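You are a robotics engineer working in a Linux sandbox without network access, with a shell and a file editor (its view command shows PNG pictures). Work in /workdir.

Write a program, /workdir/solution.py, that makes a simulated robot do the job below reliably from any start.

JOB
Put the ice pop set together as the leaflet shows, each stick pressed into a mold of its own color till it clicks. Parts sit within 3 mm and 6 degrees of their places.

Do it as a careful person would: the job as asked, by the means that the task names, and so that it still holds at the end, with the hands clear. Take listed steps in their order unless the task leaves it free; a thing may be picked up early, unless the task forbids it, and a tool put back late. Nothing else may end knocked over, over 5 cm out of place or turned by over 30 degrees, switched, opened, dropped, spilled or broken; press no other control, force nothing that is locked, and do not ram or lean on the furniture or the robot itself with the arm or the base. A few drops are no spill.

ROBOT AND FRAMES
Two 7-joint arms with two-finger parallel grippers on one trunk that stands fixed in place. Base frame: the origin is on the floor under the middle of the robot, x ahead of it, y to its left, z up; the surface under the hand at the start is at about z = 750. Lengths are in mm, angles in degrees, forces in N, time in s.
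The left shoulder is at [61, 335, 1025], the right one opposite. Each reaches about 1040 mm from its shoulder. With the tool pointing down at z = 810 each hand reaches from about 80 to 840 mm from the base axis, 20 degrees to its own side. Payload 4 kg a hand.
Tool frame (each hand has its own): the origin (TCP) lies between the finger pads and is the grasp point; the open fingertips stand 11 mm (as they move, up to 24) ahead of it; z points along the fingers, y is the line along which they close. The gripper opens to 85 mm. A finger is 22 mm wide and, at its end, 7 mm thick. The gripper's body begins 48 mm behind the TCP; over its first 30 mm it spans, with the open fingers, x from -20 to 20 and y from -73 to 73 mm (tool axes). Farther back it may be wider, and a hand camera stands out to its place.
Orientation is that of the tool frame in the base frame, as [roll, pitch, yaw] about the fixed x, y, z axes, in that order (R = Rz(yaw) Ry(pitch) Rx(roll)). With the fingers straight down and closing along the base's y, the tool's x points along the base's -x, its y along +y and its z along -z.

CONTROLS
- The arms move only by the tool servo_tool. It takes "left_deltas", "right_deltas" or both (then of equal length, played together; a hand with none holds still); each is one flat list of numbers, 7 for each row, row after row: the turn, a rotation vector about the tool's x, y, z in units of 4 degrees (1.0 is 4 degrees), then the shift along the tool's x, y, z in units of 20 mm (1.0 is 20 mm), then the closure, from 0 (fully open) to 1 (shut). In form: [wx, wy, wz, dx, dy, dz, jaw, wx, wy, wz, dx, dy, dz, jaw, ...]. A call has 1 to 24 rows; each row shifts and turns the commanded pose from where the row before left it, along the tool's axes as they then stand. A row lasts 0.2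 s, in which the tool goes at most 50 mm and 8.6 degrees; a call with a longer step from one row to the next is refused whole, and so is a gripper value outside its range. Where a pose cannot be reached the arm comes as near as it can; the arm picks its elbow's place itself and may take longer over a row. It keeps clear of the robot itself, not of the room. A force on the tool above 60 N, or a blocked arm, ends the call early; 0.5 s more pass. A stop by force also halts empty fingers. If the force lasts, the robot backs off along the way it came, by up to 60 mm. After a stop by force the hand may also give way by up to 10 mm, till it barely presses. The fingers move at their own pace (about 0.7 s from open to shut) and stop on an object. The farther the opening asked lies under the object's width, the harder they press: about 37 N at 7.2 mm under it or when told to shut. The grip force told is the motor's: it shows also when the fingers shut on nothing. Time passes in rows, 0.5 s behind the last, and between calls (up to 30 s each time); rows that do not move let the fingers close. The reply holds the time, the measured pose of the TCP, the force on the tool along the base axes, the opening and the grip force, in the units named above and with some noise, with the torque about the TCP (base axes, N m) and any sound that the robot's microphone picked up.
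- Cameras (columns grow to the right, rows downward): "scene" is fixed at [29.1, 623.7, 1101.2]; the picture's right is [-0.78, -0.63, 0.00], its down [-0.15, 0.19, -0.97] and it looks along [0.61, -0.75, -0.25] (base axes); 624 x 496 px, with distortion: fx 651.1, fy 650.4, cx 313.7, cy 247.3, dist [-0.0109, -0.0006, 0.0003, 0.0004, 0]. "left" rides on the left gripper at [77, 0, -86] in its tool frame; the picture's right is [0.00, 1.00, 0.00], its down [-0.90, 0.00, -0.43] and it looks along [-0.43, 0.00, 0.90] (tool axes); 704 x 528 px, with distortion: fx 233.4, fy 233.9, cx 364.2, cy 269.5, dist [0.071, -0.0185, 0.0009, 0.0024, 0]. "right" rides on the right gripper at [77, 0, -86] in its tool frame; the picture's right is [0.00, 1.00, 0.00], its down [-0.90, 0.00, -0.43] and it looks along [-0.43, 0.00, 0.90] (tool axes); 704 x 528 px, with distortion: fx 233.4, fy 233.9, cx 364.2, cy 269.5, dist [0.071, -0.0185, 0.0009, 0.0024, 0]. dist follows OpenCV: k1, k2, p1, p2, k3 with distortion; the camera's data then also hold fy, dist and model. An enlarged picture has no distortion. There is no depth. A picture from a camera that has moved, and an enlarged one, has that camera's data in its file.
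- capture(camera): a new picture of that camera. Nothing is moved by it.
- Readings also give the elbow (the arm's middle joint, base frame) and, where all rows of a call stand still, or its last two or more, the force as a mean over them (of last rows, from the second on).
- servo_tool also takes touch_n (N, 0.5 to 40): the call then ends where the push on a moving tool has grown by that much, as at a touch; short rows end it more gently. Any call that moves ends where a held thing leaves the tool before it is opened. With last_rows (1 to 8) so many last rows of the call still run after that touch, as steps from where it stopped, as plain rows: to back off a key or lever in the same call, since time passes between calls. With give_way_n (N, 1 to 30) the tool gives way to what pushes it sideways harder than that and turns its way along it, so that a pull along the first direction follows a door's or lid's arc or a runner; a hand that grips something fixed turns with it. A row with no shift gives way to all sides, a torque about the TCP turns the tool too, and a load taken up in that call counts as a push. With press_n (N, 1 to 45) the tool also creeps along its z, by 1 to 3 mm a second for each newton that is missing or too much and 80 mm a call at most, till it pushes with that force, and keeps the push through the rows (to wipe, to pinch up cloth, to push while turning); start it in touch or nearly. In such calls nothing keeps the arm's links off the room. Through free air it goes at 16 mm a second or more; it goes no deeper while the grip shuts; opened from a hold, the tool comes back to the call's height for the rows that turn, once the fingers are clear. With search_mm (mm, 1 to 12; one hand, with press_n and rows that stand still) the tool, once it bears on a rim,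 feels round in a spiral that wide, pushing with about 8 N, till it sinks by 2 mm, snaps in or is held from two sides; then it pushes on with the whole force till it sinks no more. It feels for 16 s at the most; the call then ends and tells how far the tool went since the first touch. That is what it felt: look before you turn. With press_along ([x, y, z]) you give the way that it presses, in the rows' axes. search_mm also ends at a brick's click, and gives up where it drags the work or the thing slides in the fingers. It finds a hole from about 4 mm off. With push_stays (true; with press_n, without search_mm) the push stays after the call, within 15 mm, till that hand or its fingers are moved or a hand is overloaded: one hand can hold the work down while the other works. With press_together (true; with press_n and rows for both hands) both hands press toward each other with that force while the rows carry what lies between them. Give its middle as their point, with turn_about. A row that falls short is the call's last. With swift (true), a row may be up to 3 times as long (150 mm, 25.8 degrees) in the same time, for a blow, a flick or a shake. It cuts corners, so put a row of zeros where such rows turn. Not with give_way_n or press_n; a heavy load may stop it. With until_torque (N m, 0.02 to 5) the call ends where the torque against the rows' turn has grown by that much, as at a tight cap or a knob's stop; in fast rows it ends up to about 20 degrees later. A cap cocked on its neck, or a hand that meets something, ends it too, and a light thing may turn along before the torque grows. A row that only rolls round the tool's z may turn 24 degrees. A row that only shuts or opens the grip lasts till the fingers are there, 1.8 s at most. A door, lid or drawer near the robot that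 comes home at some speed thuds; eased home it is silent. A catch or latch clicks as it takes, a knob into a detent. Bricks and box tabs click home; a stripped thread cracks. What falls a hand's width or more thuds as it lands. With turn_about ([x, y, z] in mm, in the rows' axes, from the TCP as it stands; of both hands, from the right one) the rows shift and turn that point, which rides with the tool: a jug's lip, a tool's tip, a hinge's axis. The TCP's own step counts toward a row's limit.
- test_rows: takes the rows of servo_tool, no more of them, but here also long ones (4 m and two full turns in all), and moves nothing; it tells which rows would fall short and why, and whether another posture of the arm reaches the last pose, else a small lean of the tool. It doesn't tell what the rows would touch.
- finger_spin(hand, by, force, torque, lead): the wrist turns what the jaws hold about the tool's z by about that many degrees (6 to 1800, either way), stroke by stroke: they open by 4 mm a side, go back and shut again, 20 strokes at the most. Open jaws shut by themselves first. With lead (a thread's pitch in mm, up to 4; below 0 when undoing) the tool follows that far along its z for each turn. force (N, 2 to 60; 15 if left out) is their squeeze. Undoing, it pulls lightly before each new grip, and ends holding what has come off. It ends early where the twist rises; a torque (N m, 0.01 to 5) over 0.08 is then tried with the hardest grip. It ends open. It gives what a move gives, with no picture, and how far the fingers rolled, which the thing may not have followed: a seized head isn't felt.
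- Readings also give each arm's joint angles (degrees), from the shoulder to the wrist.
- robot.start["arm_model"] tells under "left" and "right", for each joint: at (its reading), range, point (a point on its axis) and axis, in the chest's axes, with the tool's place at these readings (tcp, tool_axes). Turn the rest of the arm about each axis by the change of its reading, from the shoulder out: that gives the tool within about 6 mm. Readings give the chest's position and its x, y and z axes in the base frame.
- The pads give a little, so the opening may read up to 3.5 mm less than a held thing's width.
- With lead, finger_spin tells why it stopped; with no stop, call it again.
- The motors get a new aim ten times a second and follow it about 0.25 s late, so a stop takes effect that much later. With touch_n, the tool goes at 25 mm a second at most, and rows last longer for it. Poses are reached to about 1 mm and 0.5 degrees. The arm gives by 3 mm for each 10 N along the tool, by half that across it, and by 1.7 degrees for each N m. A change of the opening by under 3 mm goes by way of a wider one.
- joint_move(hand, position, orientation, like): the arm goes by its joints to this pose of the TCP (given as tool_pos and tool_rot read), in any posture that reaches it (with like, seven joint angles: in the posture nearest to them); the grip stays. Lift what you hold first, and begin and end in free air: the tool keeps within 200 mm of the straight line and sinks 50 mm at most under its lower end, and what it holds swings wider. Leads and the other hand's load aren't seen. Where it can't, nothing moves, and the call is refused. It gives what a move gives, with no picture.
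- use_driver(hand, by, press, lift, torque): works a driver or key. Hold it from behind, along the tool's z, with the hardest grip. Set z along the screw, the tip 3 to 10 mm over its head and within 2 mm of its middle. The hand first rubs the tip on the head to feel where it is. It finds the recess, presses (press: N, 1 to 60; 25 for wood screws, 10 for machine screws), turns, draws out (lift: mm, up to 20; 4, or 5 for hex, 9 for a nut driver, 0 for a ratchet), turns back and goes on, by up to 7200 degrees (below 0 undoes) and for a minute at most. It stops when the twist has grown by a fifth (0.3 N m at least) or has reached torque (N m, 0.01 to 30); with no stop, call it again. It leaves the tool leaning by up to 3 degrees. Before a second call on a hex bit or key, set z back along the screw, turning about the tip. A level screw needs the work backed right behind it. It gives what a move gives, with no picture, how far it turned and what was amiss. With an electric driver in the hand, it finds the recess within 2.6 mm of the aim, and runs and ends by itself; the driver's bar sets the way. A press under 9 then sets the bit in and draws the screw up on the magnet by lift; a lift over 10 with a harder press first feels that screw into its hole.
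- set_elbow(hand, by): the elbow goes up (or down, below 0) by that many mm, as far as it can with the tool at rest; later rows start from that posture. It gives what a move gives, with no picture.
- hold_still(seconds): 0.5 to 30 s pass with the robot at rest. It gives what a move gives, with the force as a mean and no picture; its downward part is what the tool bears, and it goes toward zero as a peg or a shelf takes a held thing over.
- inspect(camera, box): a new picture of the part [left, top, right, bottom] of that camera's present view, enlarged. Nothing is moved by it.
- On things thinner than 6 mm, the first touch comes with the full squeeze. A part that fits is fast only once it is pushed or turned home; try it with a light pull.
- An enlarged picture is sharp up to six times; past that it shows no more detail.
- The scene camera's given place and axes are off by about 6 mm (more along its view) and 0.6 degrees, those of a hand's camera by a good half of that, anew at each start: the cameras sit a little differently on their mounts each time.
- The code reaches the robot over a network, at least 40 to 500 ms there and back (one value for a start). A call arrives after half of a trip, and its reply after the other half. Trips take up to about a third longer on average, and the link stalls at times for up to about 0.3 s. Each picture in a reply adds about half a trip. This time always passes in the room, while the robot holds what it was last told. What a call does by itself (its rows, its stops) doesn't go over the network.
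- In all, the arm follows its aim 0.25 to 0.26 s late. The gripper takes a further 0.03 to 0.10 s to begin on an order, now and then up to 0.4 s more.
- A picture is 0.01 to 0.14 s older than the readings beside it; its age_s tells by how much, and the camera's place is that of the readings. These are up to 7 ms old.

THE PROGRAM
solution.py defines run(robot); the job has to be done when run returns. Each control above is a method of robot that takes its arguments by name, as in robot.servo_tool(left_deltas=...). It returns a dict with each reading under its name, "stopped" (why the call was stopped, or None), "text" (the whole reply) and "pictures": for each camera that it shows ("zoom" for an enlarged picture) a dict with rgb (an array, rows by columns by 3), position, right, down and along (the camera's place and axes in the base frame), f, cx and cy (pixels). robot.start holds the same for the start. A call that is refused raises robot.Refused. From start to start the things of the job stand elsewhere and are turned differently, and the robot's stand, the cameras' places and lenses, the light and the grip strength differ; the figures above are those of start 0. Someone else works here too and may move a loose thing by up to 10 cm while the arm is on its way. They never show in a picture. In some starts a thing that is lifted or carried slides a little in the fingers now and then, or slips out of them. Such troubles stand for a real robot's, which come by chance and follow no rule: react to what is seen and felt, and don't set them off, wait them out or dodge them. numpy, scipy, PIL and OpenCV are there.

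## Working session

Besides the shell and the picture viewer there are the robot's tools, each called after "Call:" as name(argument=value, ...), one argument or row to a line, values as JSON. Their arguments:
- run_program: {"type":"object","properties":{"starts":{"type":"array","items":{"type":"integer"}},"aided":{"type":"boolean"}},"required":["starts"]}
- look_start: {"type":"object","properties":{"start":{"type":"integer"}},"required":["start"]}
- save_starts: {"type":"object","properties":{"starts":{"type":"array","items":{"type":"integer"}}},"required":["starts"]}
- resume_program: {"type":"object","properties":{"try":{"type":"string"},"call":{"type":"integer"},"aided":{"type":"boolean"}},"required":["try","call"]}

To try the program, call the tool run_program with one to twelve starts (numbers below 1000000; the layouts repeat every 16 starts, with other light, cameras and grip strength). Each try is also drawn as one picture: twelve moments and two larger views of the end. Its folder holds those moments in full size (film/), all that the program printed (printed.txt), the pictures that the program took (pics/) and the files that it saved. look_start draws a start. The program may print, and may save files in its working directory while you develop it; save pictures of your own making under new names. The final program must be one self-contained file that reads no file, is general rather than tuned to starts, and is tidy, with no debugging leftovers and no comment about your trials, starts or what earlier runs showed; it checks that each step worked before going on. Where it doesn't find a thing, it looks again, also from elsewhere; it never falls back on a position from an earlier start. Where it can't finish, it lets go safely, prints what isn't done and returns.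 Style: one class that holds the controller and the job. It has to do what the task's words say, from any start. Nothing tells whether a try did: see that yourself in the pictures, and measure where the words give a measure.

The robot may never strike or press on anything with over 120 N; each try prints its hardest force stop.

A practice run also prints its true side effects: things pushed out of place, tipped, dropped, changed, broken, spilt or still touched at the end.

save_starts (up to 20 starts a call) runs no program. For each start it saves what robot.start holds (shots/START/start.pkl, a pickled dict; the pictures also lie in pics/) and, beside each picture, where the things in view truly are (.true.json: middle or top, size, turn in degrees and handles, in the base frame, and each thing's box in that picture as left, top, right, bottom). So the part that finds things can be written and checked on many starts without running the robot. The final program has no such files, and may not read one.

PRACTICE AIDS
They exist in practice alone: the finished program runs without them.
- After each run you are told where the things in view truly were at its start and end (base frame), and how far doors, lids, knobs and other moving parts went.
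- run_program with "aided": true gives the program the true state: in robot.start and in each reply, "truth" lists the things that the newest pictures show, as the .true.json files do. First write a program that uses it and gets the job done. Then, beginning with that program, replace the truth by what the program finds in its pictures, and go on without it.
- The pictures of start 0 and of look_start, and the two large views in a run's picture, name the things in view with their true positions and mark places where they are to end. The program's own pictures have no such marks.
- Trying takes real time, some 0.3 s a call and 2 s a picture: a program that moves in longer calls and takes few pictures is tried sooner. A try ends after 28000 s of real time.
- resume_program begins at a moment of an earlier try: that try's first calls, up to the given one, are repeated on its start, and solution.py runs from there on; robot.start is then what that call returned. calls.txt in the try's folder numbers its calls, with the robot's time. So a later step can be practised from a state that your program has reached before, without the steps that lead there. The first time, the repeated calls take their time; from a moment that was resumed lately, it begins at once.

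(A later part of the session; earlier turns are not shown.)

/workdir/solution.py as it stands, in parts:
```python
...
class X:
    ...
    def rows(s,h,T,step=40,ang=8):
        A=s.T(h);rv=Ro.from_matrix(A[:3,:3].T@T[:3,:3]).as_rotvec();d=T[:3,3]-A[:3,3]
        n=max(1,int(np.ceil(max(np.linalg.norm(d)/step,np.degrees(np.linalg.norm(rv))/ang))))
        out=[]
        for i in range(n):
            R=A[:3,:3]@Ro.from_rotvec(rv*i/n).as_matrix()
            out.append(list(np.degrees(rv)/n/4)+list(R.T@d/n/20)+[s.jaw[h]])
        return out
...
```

View /workdir/v/a.png

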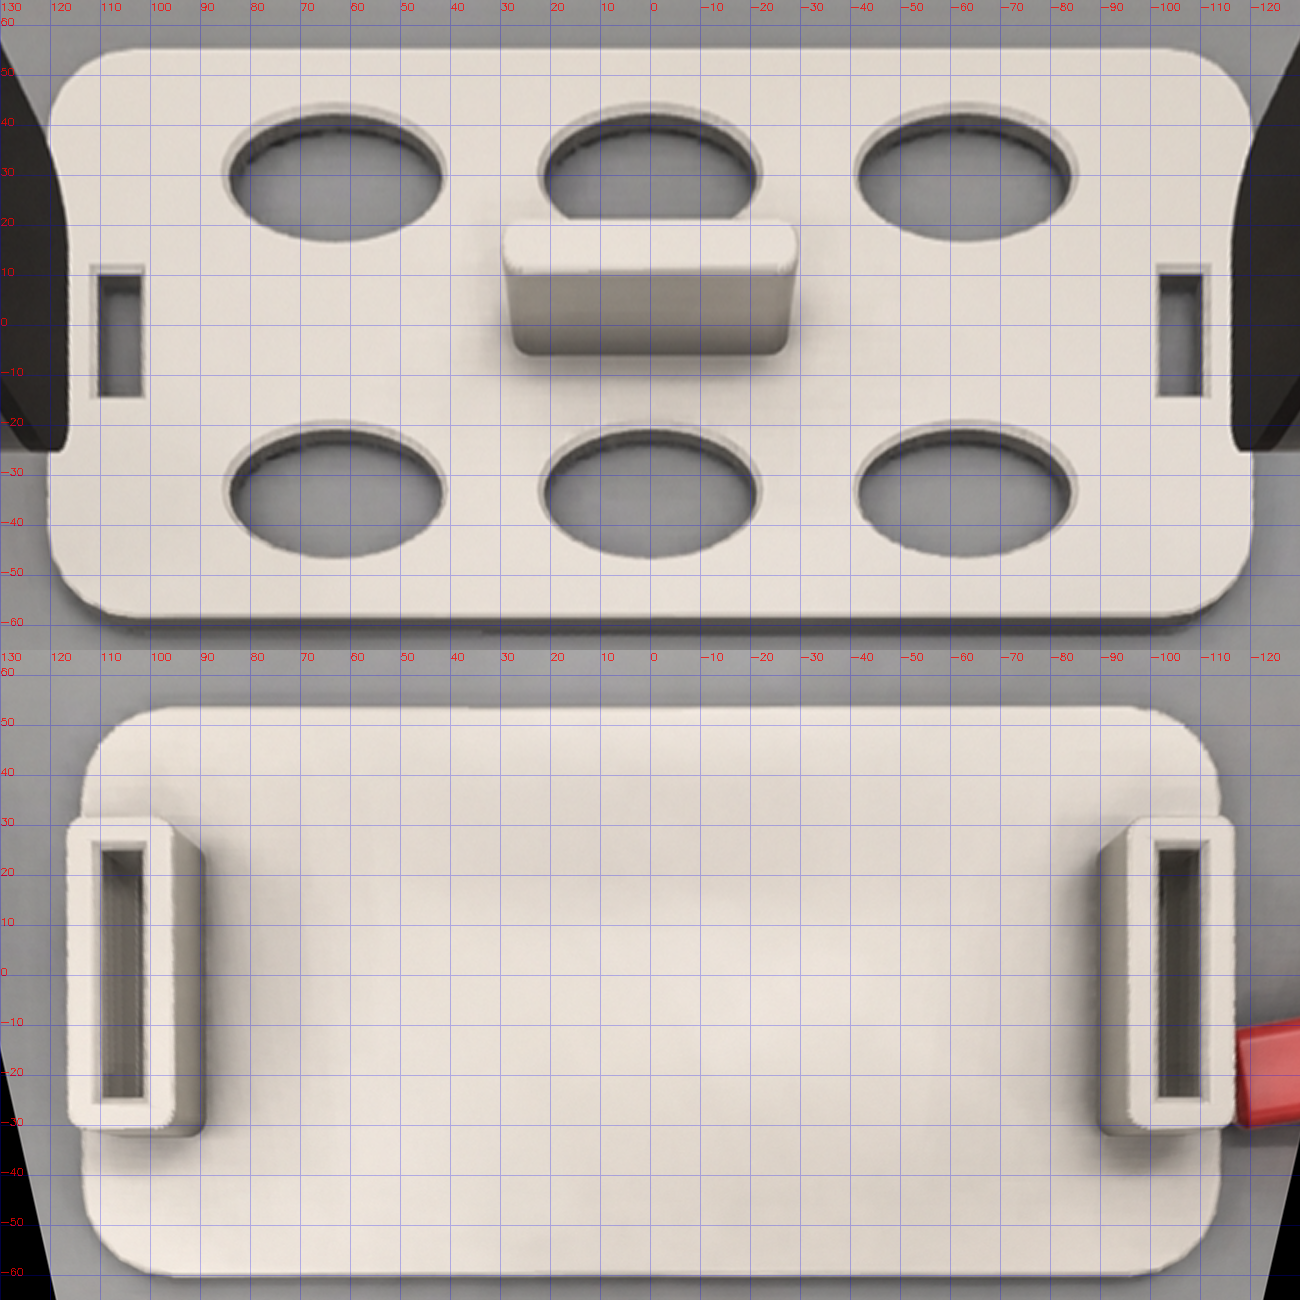

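```bash
cd /workdir; cat > g0.py <<'E'
import cv2, numpy as np, pickle
from types import SimpleNamespace as Record
from scipy.spatial.transform import Rotation
from scipy.optimize import least_squares
def pose(p=(0,0,0),R=None):
    T=np.eye(4);T[:3,3]=p
    if R is not None: T[:3,:3]=R
    return T
def turn(ax,deg): return Rotation.from_euler(ax,deg,degrees=True).as_matrix()
def apply(T,P): return P@T[:3,:3].T+T[:3,3]
def nudged(T,x): return pose(T[:3,3]+x[3:],Rotation.from_rotvec(x[:3]).as_matrix()@T[:3,:3])
def ring(z,a,b,r=None,at=(0,0),n=10):
    ra,rb=(a,b) if r is None else (r,r)
    t=np.concatenate([np.linspace(0,np.pi/2,n+1)+k*np.pi/2 for k in range(4)])
    sx=np.repeat([1,-1,-1,1],n+1);sy=np.repeat([1,1,-1,-1],n+1)
    return np.stack([at[0]+sx*(a-ra)+ra*np.cos(t),at[1]+sy*(b-rb)+rb*np.sin(t),np.full(len(t),z)],1)
def mkview(p,mount=None):
    rgb=p['rgb'];f=p['f'];cx,cy=p['cx'],p['cy']
    if 'dist' in p:
        K=np.array([[f,0,cx],[0,p['fy'],cy],[0,0,1]]);N=np.array([[f,0,cx],[0,f,cy],[0,0,1]])
        rgb=cv2.undistort(rgb,K,np.array(p['dist']),None,N)
    C=pose(p['position'],Rotation.from_matrix(np.array([p['right'],p['down'],p['along']]).T).as_matrix())
    return Record(rgb=rgb,f=f,c=np.array([cx,cy]),given=C,C=C,tool=p.get('T'),cam=p['cam'],maps={})
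def project(v,P):
    q=(P-v.C[:3,3])@v.C[:3,:3]
    return v.c+v.f*q[...,:2]/q[...,2:],q[...,2]
HUE={'red':0,'yellow':45,'green':110,'blue':210}
def signal(v,c):
    if c not in v.maps:
        im=cv2.GaussianBlur(v.rgb.astype('f4'),(0,0),.7)
        if c=='white': m=im.mean(2)/150
        else:
            h,s,val=cv2.split(cv2.cvtColor(im,cv2.COLOR_RGB2HSV))
            s=s*val/(val+15)
            m=np.clip(s/.55,0,1)*np.clip((28-abs((h-HUE[c]+180)%360-180))/10,0,1)
        v.maps[c]=m.astype('f4')
    return v.maps[c]
def along_edges(A,B,step):
    L=np.linalg.norm(B-A,axis=1);s=np.concatenate([[0],np.cumsum(L)])
    t=np.arange(step/2,s[-1],step);i=np.searchsorted(s,t)-1
    return i,(t-s[i])/L[i]
def outline(v,T,solids,rims,step=2.):
    """returns (which, i0, i1, frac, normal2d)"""
    out=[];hulls=[]
    for S in solids:
        uv,_=project(v,apply(T,S));i=cv2.convexHull(uv.astype('f4'),returnPoints=False)[:,0];hulls.append((i,uv[i]))
    for k,S in enumerate(solids):
        i,uv=hulls[k];j=np.roll(i,-1);e,t=along_edges(S[i],S[j],step)
        d=np.roll(uv,-1,0)-uv;n=np.stack([d[:,1],-d[:,0]],1)[e];n/=np.linalg.norm(n,axis=1)[:,None]
        X=S[i[e]]+(S[j[e]]-S[i[e]])*t[:,None];u,z=project(v,apply(T,X));keep=np.ones(len(X),bool)
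        for m,(_,w) in enumerate(hulls):
            if m!=k:
                d=np.roll(w,-1,0)-w;nn=np.stack([d[:,1],-d[:,0]],1);nn/=np.linalg.norm(nn,axis=1)[:,None]+1e-9
                keep&=((u@nn.T-(nn*w).sum(1)).max(1)>.6*v.f/z)
        out+= [(k,a,b,c,*d) for a,b,c,d in zip(i[e][keep],j[e][keep],t[keep],n[keep])]
    for k,S in enumerate(rims):
        i=np.arange(len(S));j=np.roll(i,-1);e,t=along_edges(S[i],S[j],step)
        uv,_=project(v,apply(T,S));d=uv[j]-uv;n=np.stack([-d[:,1],d[:,0]],1)[e];n/=np.linalg.norm(n,axis=1)[:,None]
        out+= [(k+len(solids),a,b,c,*d) for a,b,c,d in zip(i[e],j[e],t,n)]
    return np.array(out)
def pts(o,shapes):
    off=np.cumsum([0]+[len(s) for s in shapes]);V=np.vstack(shapes);k=off[o[:,0].astype(int)]
    A=V[k+o[:,1].astype(int)];B=V[k+o[:,2].astype(int)]
    return A+(B-A)*o[:,3:4]
def search(v,c,X,n,reach):
    u,z=project(v,X);px=v.f/np.median(z);L=max(3,reach*px);t=np.arange(-L-2,L+2.01,.5)
    g=(u[:,None]+t[None,:,None]*n[:,None]).astype('f4')
    pr=cv2.remap(signal(v,c),g[...,0],g[...,1],cv2.INTER_LINEAR,borderValue=np.nan)
    d=np.nan_to_num(pr[:,:-4]-pr[:,4:]);t=t[2:-2]
    k=np.clip((d*np.exp(-.5*(t/L)**2)).argmax(1),1,len(t)-2);r=np.arange(len(k))
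    a,b,cc=d[r,k-1],d[r,k],d[r,k+1];s=t[k]+.5*np.clip(.5*(a-cc)/np.minimum(a-2*b+cc,-1e-6),-1,1)
    return u+n*s[:,None],(b>(.06 if c=='white' else .2))&(abs(s)<L-.5)&np.isfinite(pr).all(1)
E
cat > fitdims.py <<'E'
from g0 import *
import sys
S=pickle.load(open('runs/003_start0/shots.pkl','rb'))
D=dict(pa=122,pb=57,pr=18,hx=63.5,hy=32,ha=21.6,hb=13.2,hz=-9.5,sx=107.5,sa=4.4,sb=12.4,fa=124.5,fb=62,fr=20,ka=4.4,kb=25.4,kz=11.5,fz=-7,
 m0a=16,m0b=9.5,m1a=21,m1b=12.7,mz=27,mca=25.5,mcb=15.5,mbev=1.5,
 bw=6,bt=1.7,ga=16,gb=8.6,gz0=-1,gz1=6,ca=27,cb=16,cz1=11,cbev=1,hw=11,ht=6,hr=3,hbev=1.2,
 lz=30,tw=12,lbev=1.5,lt=4,lw=25)
def shapes(kind,D):
    d=Record(**D)
    if kind=='plate': return [],[ring(-8,d.pa,d.pb,d.pr)]+[ring(d.hz,d.ha,d.hb,at=(x*d.hx,y*d.hy))[::-1] for x in(-1,0,1) for y in(-1,1)]+[ring(d.hz,d.sa,d.sb,.1,at=(x*d.sx,0),n=1)[::-1] for x in(-1,1)]
    if kind=='foot': return [],[ring(d.fz,d.fa,d.fb,d.fr)]+[ring(d.kz,d.ka,d.kb,.1,at=(x*d.sx,0),n=1)[::-1] for x in(-1,1)]
    if kind=='mold': return [np.vstack([ring(-43,d.m0a-d.mbev,d.m0b-d.mbev),ring(-43+d.mbev,d.m0a,d.m0b),ring(d.mz,d.m1a,d.m1b)]),np.vstack([ring(d.mz,d.mca,d.mcb),ring(43,d.mca,d.mcb)])],[]
    if kind=='stick': return [np.vstack([ring(z,d.bw,d.bt,.2,n=1) for z in(-48,d.gz0)]),np.vstack([ring(d.gz0,d.ga-1,d.gb-1),ring(d.gz0+1,d.ga,d.gb),ring(d.gz1,d.ga,d.gb)]),
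       np.vstack([ring(d.gz1,d.ca,d.cb),ring(d.cz1-d.cbev,d.ca,d.cb),ring(d.cz1,d.ca-d.cbev,d.cb-d.cbev)]),np.vstack([ring(d.cz1,d.hw,d.ht,d.hr,n=3),ring(48-d.hbev,d.hw,d.ht,d.hr,n=3),ring(48,d.hw-d.hbev,d.ht-d.hbev,d.hr-d.hbev,n=3)])],[]
    if kind=='leg': return [np.vstack([ring(z,d.lt,d.lw,.2,n=1) for z in(-28,d.lz)]),np.vstack([ring(d.lz,d.lt,d.tw,.2,n=1),ring(42-d.lbev,d.lt,d.tw,.2,n=1),ring(42,d.lt-d.lbev,d.tw-d.lbev,.2,n=1)])],[]
def tp(c,yaw,tilt): return pose(c,turn('z',yaw)@turn('x',tilt))
things=[['plate','white',tp([698,-120,776],-90,0),[1,4,13,16]],['foot','white',tp([538,-120,775],-90,0),[2,5,14,17]],
 ['stick','green',tp([421,-326,767],-134,-104),[20,22,23,24,25]],['mold','green',tp([396,115,763],78,-86),[27,31,35]],['mold','red',tp([530,294,805],-165,0),[28,32,36]],['leg','blue',tp([693,55,804],-90,0),[29,33,37]]]
V=[mkview(p) for p in S]
M0=pose([77,0,-86],Rotation.from_matrix(np.array([[0,1,0],[-.902,0,-.431],[-.431,0,.902]]).T).as_matrix())
M={'left':M0,'right':M0};given=len(sys.argv)>1
def setc(M):
    for v in V: v.C=(v.given@np.linalg.inv(M0) if given else v.tool)@M[v.cam]
keys=list(D)
for it,reach in enumerate([6,5,4,3,2,1.5,1.2,1,1]):
    setc(M);obs=[]
    for ti,(k,c,T,vs) in enumerate(things):
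        so,ri=shapes(k,D)
        for i in vs:
            o=outline(V[i],T,so,ri);X=apply(T,pts(o,so+ri));q,ok=search(V[i],c,X,o[:,4:],reach);obs.append((ti,i,o[ok],q[ok]))
    def unpack(x):
        return {h:nudged(M[h],x[6*j:6*j+6]) for j,h in enumerate(M)},[nudged(t[2],x[12+6*j:18+6*j]) for j,t in enumerate(things)],{k:D[k]+x[-len(keys)+j] for j,k in enumerate(keys)}
    def res(x,split=False):
        m,Ts,d=unpack(x);setc(m);r=[];sh={k:sum(shapes(k,d),[]) for k in set(t[0] for t in things)}
        for ti,i,o,q in obs:
            u,z=project(V[i],apply(Ts[ti],pts(o,sh[things[ti][0]])));r.append(((u-q)*o[:,4:]).sum(1)*z/V[i].f)
        if split: return r
        pr=[x[-len(keys):]*(30 if it<3 else .3),x[:12]*np.tile([10,10,10,.1,.1,.1],2)]
        for j in (0,1,4,5): pr.append(Ts[j][:2,2]*2000)
        return np.concatenate(r+pr)
    x=least_squares(res,np.zeros(12+6*len(things)+len(keys)),loss='cauchy',f_scale=reach/5,max_nfev=6,x_scale='jac').x
    r=res(x,True);M,Ts,D=unpack(x)
    for t,T in zip(things,Ts): t[2]=T
print([(i,len(a),round(float(np.median(abs(a))),2)) for (_,i,_,_),a in zip(obs,r)])
print({k:round(float(v),2) for k,v in D.items()})
for h in M: print(h,M[h][:3,3].round(2),Rotation.from_matrix(M[h][:3,:3]@M0[:3,:3].T).as_rotvec(degrees=True).round(2))
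for t in things: print(t[0],t[2][:3,3].round(2),Rotation.from_matrix(t[2][:3,:3]).as_euler('ZXY',degrees=True).round(2))
setc(M);ims=[]
for ti,i,o,q in obs:
    if i not in (1,2,20,24,31,28,29,22,35): continue
    k,c,T,_=things[ti];so,ri=shapes(k,D);o=outline(V[i],T,so,ri,1);u,_=project(V[i],apply(T,pts(o,so+ri)));im=V[i].rgb.copy()
    for a in u: cv2.circle(im,tuple((a*16).astype(int)),14,(255,0,255),-1,cv2.LINE_AA,4)
    c=np.zeros((528,704,3),'u1');c[:im.shape[0],:im.shape[1]]=im[:528,:704];ims.append(cv2.resize(c,None,fx=.7,fy=.7,interpolation=cv2.INTER_AREA))
cv2.imwrite('v/a.png',np.vstack([np.hstack(ims[i:i+3]) for i in(0,3,6)])[...,::-1])
E
time python3 fitdims.py given; python3 fitdims.py
```

```text
[(1, 674, 0.05), (4, 698, 0.07), (13, 691, 0.07), (16, 730, 0.04), (2, 408, 0.05), (5, 331, 0.06), (14, 326, 0.1), (17, 409, 0.07), (20, 53, 0.08), (22, 75, 0.09), (23, 81, 0.09), (24, 71, 0.38), (25, 56, 0.17), (27, 116, 0.07), (31, 143, 0.05), (35, 142, 0.03), (28, 135, 0.04), (32, 137, 0.08), (36, 134, 0.06), (29, 102, 0.07), (33, 77, 0.07), (37, 87, 0.11)]
{'pa': 122.5, 'pb': 57.47, 'pr': 18.24, 'hx': 64.08, 'hy': 32.01, 'ha': 21.77, 'hb': 13.1, 'hz': -8.83, 'sx': 108.08, 'sa': 4.51, 'sb': 12.47, 'fa': 125.06, 'fb': 62.39, 'fr': 20.37, 'ka': 4.3, 'kb': 25.35, 'kz': 12.73, 'fz': -6.99, 'm0a': 17.31, 'm0b': 10.42, 'm1a': 20.86, 'm1b': 12.44, 'mz': 27.15, 'mca': 25.34, 'mcb': 15.22, 'mbev': 2.16, 'bw': 9.06, 'bt': 6.66, 'ga': 14.82, 'gb': 9.52, 'gz0': 6.83, 'gz1': 8.92, 'ca': 27.57, 'cb': 15.52, 'cz1': 8.61, 'cbev': 1.33, 'hw': 6.94, 'ht': 3.46, 'hr': 3.84, 'hbev': 1.69, 'lz': 31.06, 'tw': 12.03, 'lbev': -0.2, 'lt': 3.97, 'lw': 25.03}
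left [ 75.76  -1.39 -85.01] [ 0.13  0.   -0.03]
right [ 78.04  -0.15 -92.15] [0.08 0.13 0.08]
plate [ 698.23 -120.88  777.01] [-9.007e+01  2.800e-01 -7.000e-02]
foot [ 538.03 -120.71  775.21] [-9.005e+01  2.500e-01 -6.000e-02]
stick [ 422.15 -327.2   767.22] [-156.78  -72.9   -21.67]
mold [395.94 114.27 765.68] [ 11.37 -80.05 -66.93]
mold [529.98 292.85 807.73] [-1.6496e+02  1.6000e-01 -4.0000e-02]
leg [692.24  54.14 803.86] [-90.27   0.    -0.  ]
[(1, 665, 0.04), (4, 691, 0.06), (13, 684, 0.06), (16, 723, 0.05), (2, 408, 0.06), (5, 331, 0.07), (14, 328, 0.08), (17, 409, 0.07), (20, 88, 0.07), (22, 75, 0.06), (23, 82, 0.1), (24, 75, 0.13), (25, 94, 0.08), (27, 116, 0.06), (31, 144, 0.05), (35, 143, 0.03), (28, 136, 0.03), (32, 138, 0.05), (36, 134, 0.04), (29, 101, 0.06), (33, 78, 0.08), (37, 89, 0.03)]
{'pa': 122.19, 'pb': 57.33, 'pr': 18.23, 'hx': 63.91, 'hy': 31.93, 'ha': 21.72, 'hb': 13.07, 'hz': -8.81, 'sx': 107.83, 'sa': 4.49, 'sb': 12.43, 'fa': 124.73, 'fb': 62.26, 'fr': 20.29, 'ka': 4.28, 'kb': 25.3, 'kz': 12.98, 'fz': -6.65, 'm0a': 17.31, 'm0b': 10.43, 'm1a': 20.83, 'm1b': 12.37, 'mz': 27.02, 'mca': 25.3, 'mcb': 15.2, 'mbev': 2.11, 'bw': 10.26, 'bt': 4.7, 'ga': 16.11, 'gb': 12.5, 'gz0': -1.36, 'gz1': 4.23, 'ca': 27.21, 'cb': 15.12, 'cz1': 8.82, 'cbev': 0.15, 'hw': 6.14, 'ht': 2.81, 'hr': 1.63, 'hbev': 1.79, 'lz': 30.78, 'tw': 11.84, 'lbev': 0.07, 'lt': 4.04, 'lw': 24.72}
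left [ 75.71  -2.1  -85.66] [-0.02  0.02 -0.06]
right [ 7.751e+01 -1.000e-02 -9.344e+01] [0.02 0.16 0.03]
plate [ 697.64 -119.53  777.02] [-8.994e+01  2.100e-01  7.000e-02]
foot [ 537.86 -119.67  775.02] [-89.94   0.13   0.09]
stick [ 421.57 -326.28  768.58] [-165.97  -73.02  -31.14]
mold [395.85 115.02 766.15] [ 11.51 -80.03 -66.83]
mold [529.87 293.56 807.9 ] [-1.6505e+02  2.0000e-02 -0.0000e+00]
leg [691.84  55.1  804.1 ] [-90.2   0.    0. ]
real	0m44.918s
user	0m54.703s
sys	0m0.738s
```

View /workdir/v/a.png

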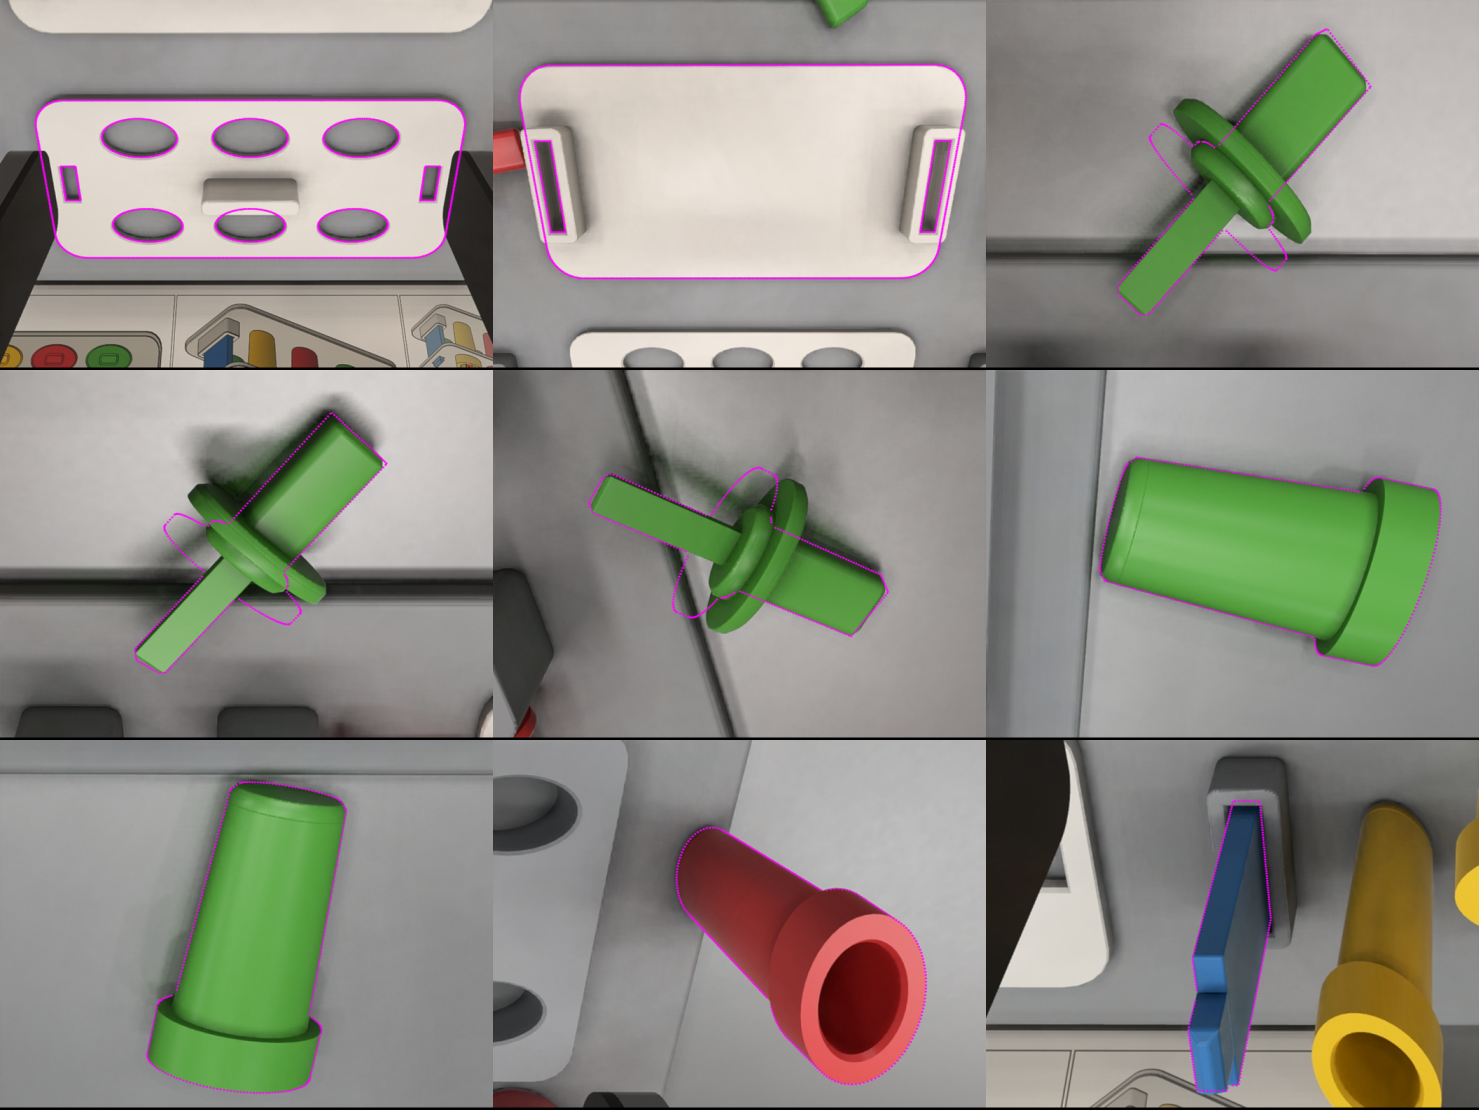

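```bash
cd /workdir; sed -i 's/-134,-104)/-134,104)/; s/tp(\[396,115,763\],78,-86)/tp([396,115,763],78,-86)/' fitdims.py
sed -i 's/for j in (0,1,4,5): pr.append(Ts\[j\]\[:2,2\]\*2000)/for j in (0,1,4,5): pr.append(Ts[j][:2,2]*2000)\n        pr.append(np.array([Ts[0][2,3]-776,Ts[1][2,3]-775,Ts[4][2,3]-805,Ts[5][2,3]-804,d["pa"]-122.5,d["fa"]-125]).repeat(50)*1)/' fitdims.py; sed -i 's/lz=30,/lz=31,/; s/hx=63.5/hx=64/; s/sx=107.5/sx=108/;s/kz=11.5/kz=12.5/' fitdims.py; python3 fitdims.py
```

```text
[(1, 674, 0.04), (4, 698, 0.07), (13, 691, 0.07), (16, 730, 0.05), (2, 408, 0.06), (5, 331, 0.08), (14, 328, 0.09), (17, 408, 0.07), (20, 158, 0.08), (22, 130, 0.1), (23, 142, 0.08), (24, 140, 0.09), (25, 150, 0.17), (27, 116, 0.05), (31, 145, 0.03), (35, 143, 0.03), (28, 136, 0.06), (32, 138, 0.11), (36, 134, 0.07), (29, 102, 0.06), (33, 73, 0.08), (37, 83, 0.06)]
{'pa': 122.55, 'pb': 57.52, 'pr': 18.17, 'hx': 64.12, 'hy': 32.03, 'ha': 21.79, 'hb': 13.11, 'hz': -8.82, 'sx': 108.17, 'sa': 4.5, 'sb': 12.46, 'fa': 125.03, 'fb': 62.45, 'fr': 20.27, 'ka': 4.3, 'kb': 25.38, 'kz': 12.14, 'fz': -7.48, 'm0a': 17.37, 'm0b': 10.58, 'm1a': 20.9, 'm1b': 12.61, 'mz': 27.18, 'mca': 25.39, 'mcb': 15.42, 'mbev': 2.03, 'bw': 6.21, 'bt': 1.11, 'ga': 15.51, 'gb': 10.35, 'gz0': -3.93, 'gz1': 2.0, 'ca': 26.82, 'cb': 16.62, 'cz1': 7.75, 'cbev': 1.76, 'hw': 10.92, 'ht': 5.46, 'hr': 4.0, 'hbev': 2.05, 'lz': 28.9, 'tw': 11.1, 'lbev': 2.17, 'lt': 4.28, 'lw': 24.26}
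left [ 75.71  -2.21 -83.83] [ 0.04  0.04 -0.3 ]
right [ 77.83  -0.25 -93.43] [-0.01  0.16  0.05]
plate [ 698.08 -119.63  776.02] [-89.95   0.19   0.1 ]
foot [ 537.8  -119.74  775.  ] [-89.95   0.     0.12]
stick [ 421.13 -326.21  768.6 ] [ 46.65  75.9  179.66]
mold [395.89 114.55 763.46] [ 11.88 -79.74 -66.66]
mold [529.5  294.34 805.03] [-1.6443e+02 -1.0000e-02  0.0000e+00]
leg [692.02  56.08 803.99] [-89.95  -0.     0.  ]
```

View /workdir/v/a.png

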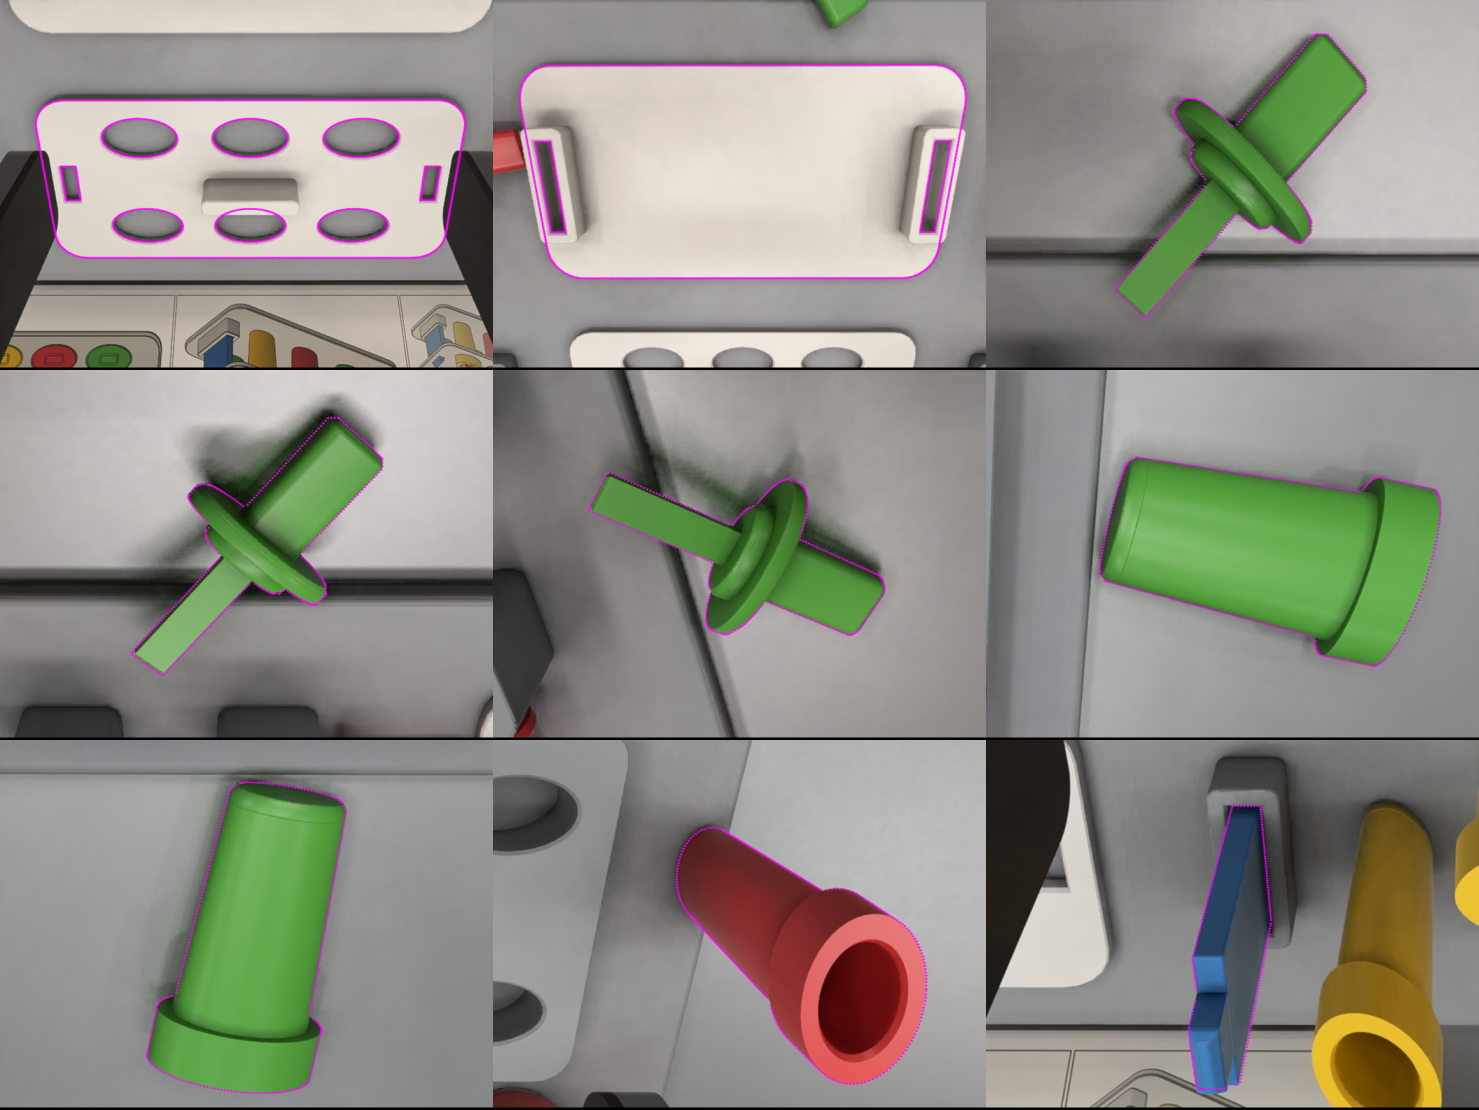

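View /workdir/runs/003_start0/film.png

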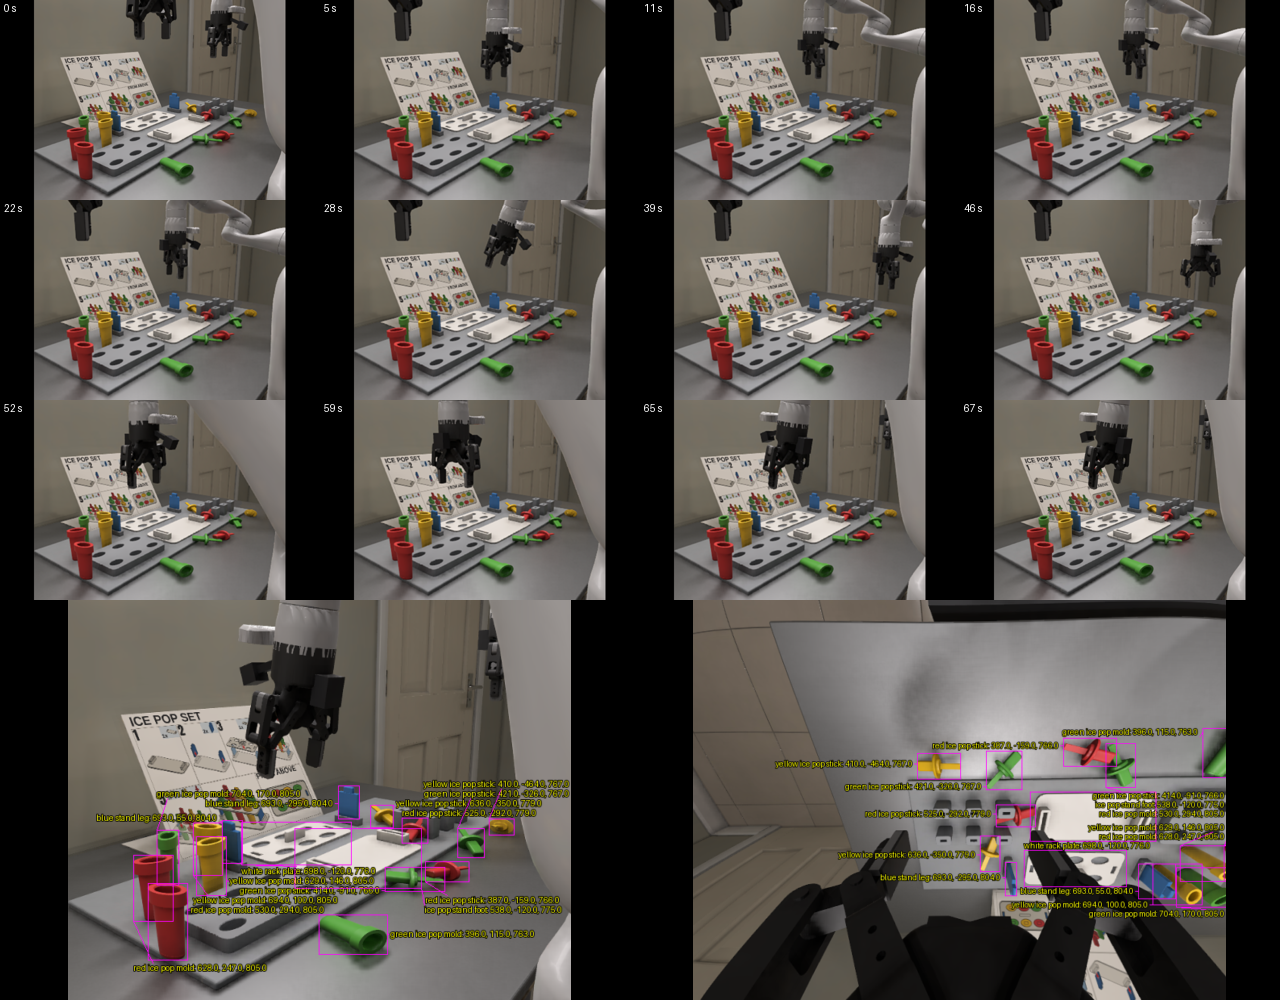

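```bash
cd /workdir; python3 -c "
import pickle,numpy as np
for s in range(16):
    r=pickle.load(open(f'shots/{s}/start.pkl','rb'));p=r['pictures']
    print(s,r['left_tool_pos'],r['left_tool_rot'][2],np.int_(r['left_joint angles']),r['right_tool_pos'],r['right_tool_rot'][2],np.int_(r['right_joint angles']),r['chest position'][2],np.int_(p['scene']['position']),p['left']['f'],p['right']['f'],p['left']['rgb'].shape[:2])
"
```

```text
0 [433.8, 152.0, 1096.9] 180.0 [  5  15 -27  80   7  85 147] [473.7, -266.3, 1027.9] 180.0 [-35  32 -72  89  31  81 140] 1024.7 [  29  623 1101] 233.4 233.4 (528, 704)
1 [464.0, 283.1, 1028.0] -180.0 [-39  31 -72  91  30  80 143] [497.1, -219.8, 1052.2] 180.0 [-20  29 -56  79  24  83 144] 1024.7 [ 187 -820 1210] 233.4 233.4 (528, 704)
2 [484.7, 245.6, 1019.8] 180.0 [-31  36 -74  87  35  82 135] [511.9, -182.2, 999.4] -180.0 [-10  32 -47  82  24  76 141] 1024.9 [ 262 -824 1236] 233.4 233.4 (528, 704)
3 [484.9, 245.5, 1045.2] 180.0 [ -6  19 -24  84   8  77 161] [525.2, -140.2, 1014.6] 180.0 [  0  32 -38  74  19  79 142] 1024.8 [  185 -1196  1250] 233.4 233.4 (528, 704)
4 [493.3, 227.4, 1008.3] -179.9 [-10  24 -34  87  14  72 153] [506.2, -197.6, 1027.5] -179.9 [-14  30 -51  80  24  80 142] 1024.9 [   6  804 1207] 233.4 233.4 (528, 704)
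5 [459.8, 289.6, 1082.7] -180.0 [-34  20 -57  84  17  84 157] [447.1, -108.2, 1074.3] -180.0 [  9  21 -30  78  10  83 140] 1024.7 [ 163 -744 1256] 233.4 233.4 (528, 704)
6 [492.2, 230.6, 1030.4] -179.9 [ -6  22 -28  84  10  75 157] [492.0, -231.2, 1054.3] -180.0 [-26  32 -67  81  29  85 140] 1024.8 [ 173 -833 1276] 233.4 233.4 (528, 704)
7 [470.5, 272.8, 1092.9] -179.9 [137 -42  81  83  42 100 130] [453.7, -73.9, 1042.7] 179.9 [ 19  24 -21  78   9  79 139] 1024.7 [  70  824 1162] 233.4 233.4 (528, 704)
8 [477.9, 258.6, 1056.6] -180.0 [-22  22 -47  84  16  80 154] [523.5, -144.5, 1001.3] -179.9 [ -1  33 -40  77  21  77 141] 1024.8 [ 181 -766 1194] 233.4 233.4 (528, 704)
9 [488.4, 239.0, 1033.6] -179.9 [-29  34 -71  84  33  83 137] [502.8, -205.9, 1015.1] -180.0 [-17  32 -55  83  26  78 140] 1024.7 [ 377 -867 1282] 233.4 233.4 (528, 704)
10 [482.6, 249.8, 1076.6] -180.0 [-23  24 -53  80  19  85 151] [434.5, -150.9, 1102.3] 180.0 [  0  17 -35  79   9  86 145] 1024.7 [  92 -818 1122] 233.4 233.4 (528, 704)
11 [518.3, 273.1, 1012.0] -180.0 [-32  42 -75  83  40  85 137] [513.1, -178.5, 1047.7] -180.0 [ -7  29 -43  75  19  82 145] 1024.8 [ 230  911 1319] 233.4 233.4 (528, 704)
12 [465.1, 281.1, 1091.0] 180.0 [-13  15 -26  82   6  84 166] [507.5, -194.3, 1039.2] -180.0 [-13  30 -50  78  23  81 143] 1024.7 [ 302 1015 1188] 233.4 233.4 (528, 704)
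13 [528.8, 124.5, 1008.8] -180.0 [  4  33 -33  73  18  78 142] [418.9, -189.5, 1082.1] 180.0 [-14  15 -47  87  11  82 147] 1024.8 [ 138 -918 1274] 233.4 233.4 (528, 704)
14 [301.4, 578.9, 1077.8] 180.0 [ -40    4    5   95    0   79 -133] [420.4, -186.9, 1082.0] 180.0 [-20  18 -57  86  15  83 142] 1024.9 [ 320 -928 1171] 233.4 233.4 (528, 704)
15 [400.0, 227.0, 1105.2] 180.0 [  0   6 -19  89   2  84 160] [511.6, -182.9, 1043.5] -180.0 [ -9  30 -46  76  21  82 144] 1024.8 [ 195  841 1242] 233.4 233.4 (528, 704)
```

```bash
cd /workdir; cat > lib1.py <<'E'
import numpy as np, pickle, time
from scipy.spatial.transform import Rotation
from types import SimpleNamespace as Record
def pose(p=(0,0,0),R=None):
    T=np.eye(4);T[:3,3]=p
    if R is not None: T[:3,:3]=R
    return T
def turn(ax,*deg): return Rotation.from_euler(ax,deg if len(deg)>1 else deg[0],degrees=True).as_matrix()
def unit(v): return v/(np.linalg.norm(v,axis=-1,keepdims=True)+1e-12)
DOWN=np.diag([-1.,1,-1])
def twists(axes):
    a,b,c=axes[...,:-2,:],axes[...,1:-1,:],axes[...,2:,:]
    return np.degrees(np.arctan2((np.cross(a,c)*b).sum(-1),(a*c).sum(-1)-(a*b).sum(-1)*(c*b).sum(-1)))
def make_arm(m,chest):
    P=np.array(m['point'])+chest;A=unit(np.array(m['axis']));tool=pose(np.array(m['tcp'])+chest,Rotation.from_matrix(np.array(m['tool_axes']).T).as_matrix())
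    links=np.array([(P[3]-P[1])@A[2],(P[5]-P[3])@A[4],(tool[:3,3]-P[5])@A[6]])
    return Record(P=P,A=A,tool=tool,at=np.array(m['at']),range=np.array(m['range']),links=abs(links),sign=np.sign(links),
        bend=np.sign(np.cross(A[2],A[4])@A[3]),shoulder=np.array([P[0,0],P[0,1],P[1,2]]),zero=np.array(m['at'])-twists(np.vstack([[1,0,0],A,tool[:3,1]])))
def postures(arm,T,swivels=np.arange(-80,81,10)):
    """T (N,4,4) -> q (N,K,7), elbow (N,K,3)"""
    l1,l2,l3=arm.links;z=T[:,None,:3,2];W=T[:,None,:3,3]-l3*z
    d=np.linalg.norm(W-arm.shoulder,axis=-1,keepdims=True);n=(W-arm.shoulder)/d;d=np.minimum(d,l1+l2-.1)
    side=unit(np.cross([0,0,1],n));up=np.cross(n,side);c=np.clip((l1*l1+d*d-l2*l2)/(2*l1*d),-1,1)
    s=np.radians(swivels)[None,:,None];u=c*n+np.sqrt(1-c*c)*(np.cos(s)*up+np.sin(s)*side);f=unit(d*n-l1*u)
    a3,a5,a7=arm.sign[0]*u,arm.sign[1]*f,arm.sign[2]*z;out=[]
    for s2 in(1,-1):
        for s6 in(1,-1):
            ax=np.stack(np.broadcast_arrays([1.,0,0],arm.A[0],s2*unit(np.cross(arm.A[0],a3)),a3,arm.bend*unit(np.cross(a3,a5)),a5,s6*unit(np.cross(a5,a7)),a7,T[:,None,:3,1]),-2)
            out.append((twists(ax)+arm.zero+180)%360-180)
    return np.concatenate(out,1),np.tile(arm.shoulder+l1*u,(1,4,1))
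def forward(arm,q):
    q=np.atleast_2d(q);R=np.tile(np.eye(3),(len(q),1,1));p=np.zeros((len(q),3));pts=[]
    for j in range(7):
        c=R@arm.P[j]+p;pts.append(c);Rj=Rotation.from_rotvec(R@arm.A[j]*np.radians(q[:,j:j+1]-arm.at[j])).as_matrix()
        R=Rj@R;p=np.einsum('nij,nj->ni',Rj,p-c)+c
    T=np.tile(np.eye(4),(len(q),1,1));T[:,:3,:3]=R;T[:,:3,3]=p
    return T@arm.tool,np.stack(pts,1)
class X:
    def __init__(s,robot):
        s.robot=robot;s.r=robot.start;s.jaw={'left':0,'right':0};s.shots=[]
        s.arm={h:make_arm(robot.start['arm_model'][h],np.array(s.r['chest position'])) for h in s.jaw}
        s.cmd={h:s.T(h) for h in s.jaw}
    def T(s,h): return pose(s.r[h+'_tool_pos'],turn('xyz',*s.r[h+'_tool_rot']))
    def go(s,h,T,step=30,ang=8,tag='',rest=2,**k):
        A=s.cmd[h];rv=Rotation.from_matrix(A[:3,:3].T@T[:3,:3]).as_rotvec();d=T[:3,3]-A[:3,3]
        n=max(1,int(np.ceil(max(np.linalg.norm(d)/step,np.degrees(np.linalg.norm(rv))/ang))));rows=[]
        for i in range(n):
            R=A[:3,:3]@Rotation.from_rotvec(rv*i/n).as_matrix()
            rows.append(list(np.degrees(rv)/n/4)+list(R.T@d/n/20)+[s.jaw[h]])
        rows+=[[0]*6+[s.jaw[h]]]*rest
        for i in range(0,len(rows),24):
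            s.r=s.robot.servo_tool(**{h+'_deltas':[float(v) for r in rows[i:i+24] for v in r]},**k)
            if s.r['stopped']: break
        s.cmd[h]=s.T(h) if s.r['stopped'] or 'press_n' in k else T.copy()
        s.say(h,T,tag)
    def fix(s,h,T):
        s.cmd[h]=s.T(h);s.go(h,T,tag='fix')
    def up(s,h,dz,**k):
        T=s.cmd[h].copy();T[2,3]+=dz;s.go(h,T,**k)
    def say(s,h,T=None,tag=''):
        A=s.T(h);e=''
        if T is not None: e=f"err {np.round(A[:3,3]-T[:3,3],1)} {np.round(Rotation.from_matrix(A[:3,:3]@T[:3,:3].T).as_rotvec(degrees=True),1)}"
        std=('time','left_','right_','chest','right joints','left joints')
        extra=[l for l in s.r['text'].split('\n') if not l.startswith(std)]
        print(tag,h[0],s.r['time'],s.r[h+'_tool_pos'],e,'q',np.round(s.r[h+'_joint angles']).astype(int),'F',s.r.get(h+'_mean force',s.r[h+'_wrist_force']),'w',s.r[h+'_gripper_width'],s.r[h+'_finger_force'],extra or '',s.r['stopped'] or '')
    def best(s,h,T):
        a=s.arm[h];q,e=postures(a,T[None]);q=q[0];m=np.minimum(q-a.range[:,0],a.range[:,1]-q)
        c=(np.clip(30-m,0,None)**2).sum(1)/10+(m.min(1)<3)*1e4+abs(q-s.r[h+'_joint angles']).sum(1)*.1-e[0,:,2]*.1+(q[:,1]<0)*100
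        return q[c.argmin()]
    def jm(s,h,T):
        like=s.best(h,T);t=time.time()
        try: s.r=s.robot.joint_move(hand=h,position=T[:3,3].tolist(),orientation=Rotation.from_matrix(T[:3,:3]).as_euler('xyz',degrees=True).tolist(),like=like.tolist())
        except s.robot.Refused as e: print('REFUSED',e,like.round());return
        s.cmd[h]=T.copy();s.say(h,T,f'jm {like.round().astype(int)} {time.time()-t:.1f}')
    def grip(s,h,j,n=1):
        s.jaw[h]=j;s.r=s.robot.servo_tool(**{h+'_deltas':[0,0,0,0,0,0,j]*n});s.say(h,None,'grip')
    def still(s,t=0.5,h=None):
        s.r=s.robot.hold_still(seconds=t)
        if h: s.say(h,s.cmd[h],'still')
    def shot(s,c,box=None,tag=''):
        r=s.robot.capture(camera=c) if box is None else s.robot.inspect(camera=c,box=[int(b) for b in box])
        p=dict(list(r['pictures'].values())[0]);p['cam']=c;p['tag']=tag;p['truth']=r.get('truth')
        if c!='scene': p['T']=s.T(c);p['w']=s.r[c+'_gripper_width']
        p['TT']={h:(s.T(h),s.r[h+'_gripper_width']) for h in ('left','right')}
        s.shots.append(p);return p
    def zoom(s,c,P,rad,tag=''):
        if c=='scene': p=s.robot.start['pictures'][c];q=np.array([p['right'],p['down'],p['along']])@(np.array(P)-p['position']);f,cx,cy=p['f'],p['cx'],p['cy'];H,W=p['rgb'].shape[:2]
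        else:
            T=s.T(c);q=np.array([[0,1,0],[-.902,0,-.431],[-.431,0,.902]])@(T[:3,:3].T@(np.array(P)-T[:3,3])-[77,0,-87]);f,cx,cy=233.4,364,269.5;W,H=704,528
        u=cx+f*q[0]/q[2];v=cy+f*q[1]/q[2];r=f*rad/q[2]
        return s.shot(c,[max(0,u-r*W/H),max(0,v-r),min(W,u+r*W/H),min(H,v+r)],tag)
    def save(s): pickle.dump(s.shots,open('shots.pkl','wb'))
E
cat lib1.py > solution.py; cat >> solution.py <<'E'
def run(robot):
    x=X(robot)
    try: exp(x)
    finally: x.save()
def exp(x):
    # gripper portraits: left camera looks at the right hand
    x.jm('right',pose([450,-120,1000],DOWN));x.still(.5,'right');x.still(.5,'right')
    x.jm('left',pose([450,130,1010],turn('z',-90)@turn('y',-75)@turn('z',180)@DOWN));x.still(.5,'left')
    x.zoom('left',[450,-120,1090],130,'g');x.zoom('left',[450,-120,1020],60,'g')
    x.jm('right',pose([450,-120,1000],turn('z',-90)@DOWN));x.still()
    x.zoom('left',[450,-120,1090],130,'g')
    for j in (0,.3,.5,.7,.85,1):
        x.grip('right',j);x.still();x.zoom('left',[450,-120,1020],70,'g')
        x.shot('right',tag='self')
    x.zoom('left',[450,-120,1000],35,'g')
    x.jm('left',pose([450,300,1050],DOWN))
    # legs
    for h,y0,y1 in(('right',-295,-228),('left',55,-12)):
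        x.grip(h,.7)
        x.jm(h,pose([693,y0,930],DOWN));x.still(.5,h)
        x.go(h,pose([693,y0,846-30+24],DOWN),step=20);x.grip(h,1);x.up(h,60,step=15)
        x.shot(h,tag='held');x.zoom(h,[693,y0,864],60,'held')
        x.go(h,pose([538,y1,880],DOWN));x.fix(h,pose([538,y1,875],DOWN));x.zoom(h,[538,y1,800],50,'over');x.zoom('scene',[538,y1,810],60)
        x.up(h,-35,step=3,touch_n=4,tag='touch');x.still(.5,h)
        x.go(h,x.cmd[h],press_n=15,search_mm=3,tag='search');x.still(.5,h);x.zoom('scene',[538,y1,810],60)
        x.grip(h,.7);x.up(h,100);x.zoom(h,[538,y1,810],60,'done');print([t for t in x.shots[-1]['truth'] if 'leg' in t['name'] or 'foot' in t['name']])
        x.jm(h,pose([450,300 if h=='left' else -350,1050],DOWN))
E
```

```text
(no output)
```

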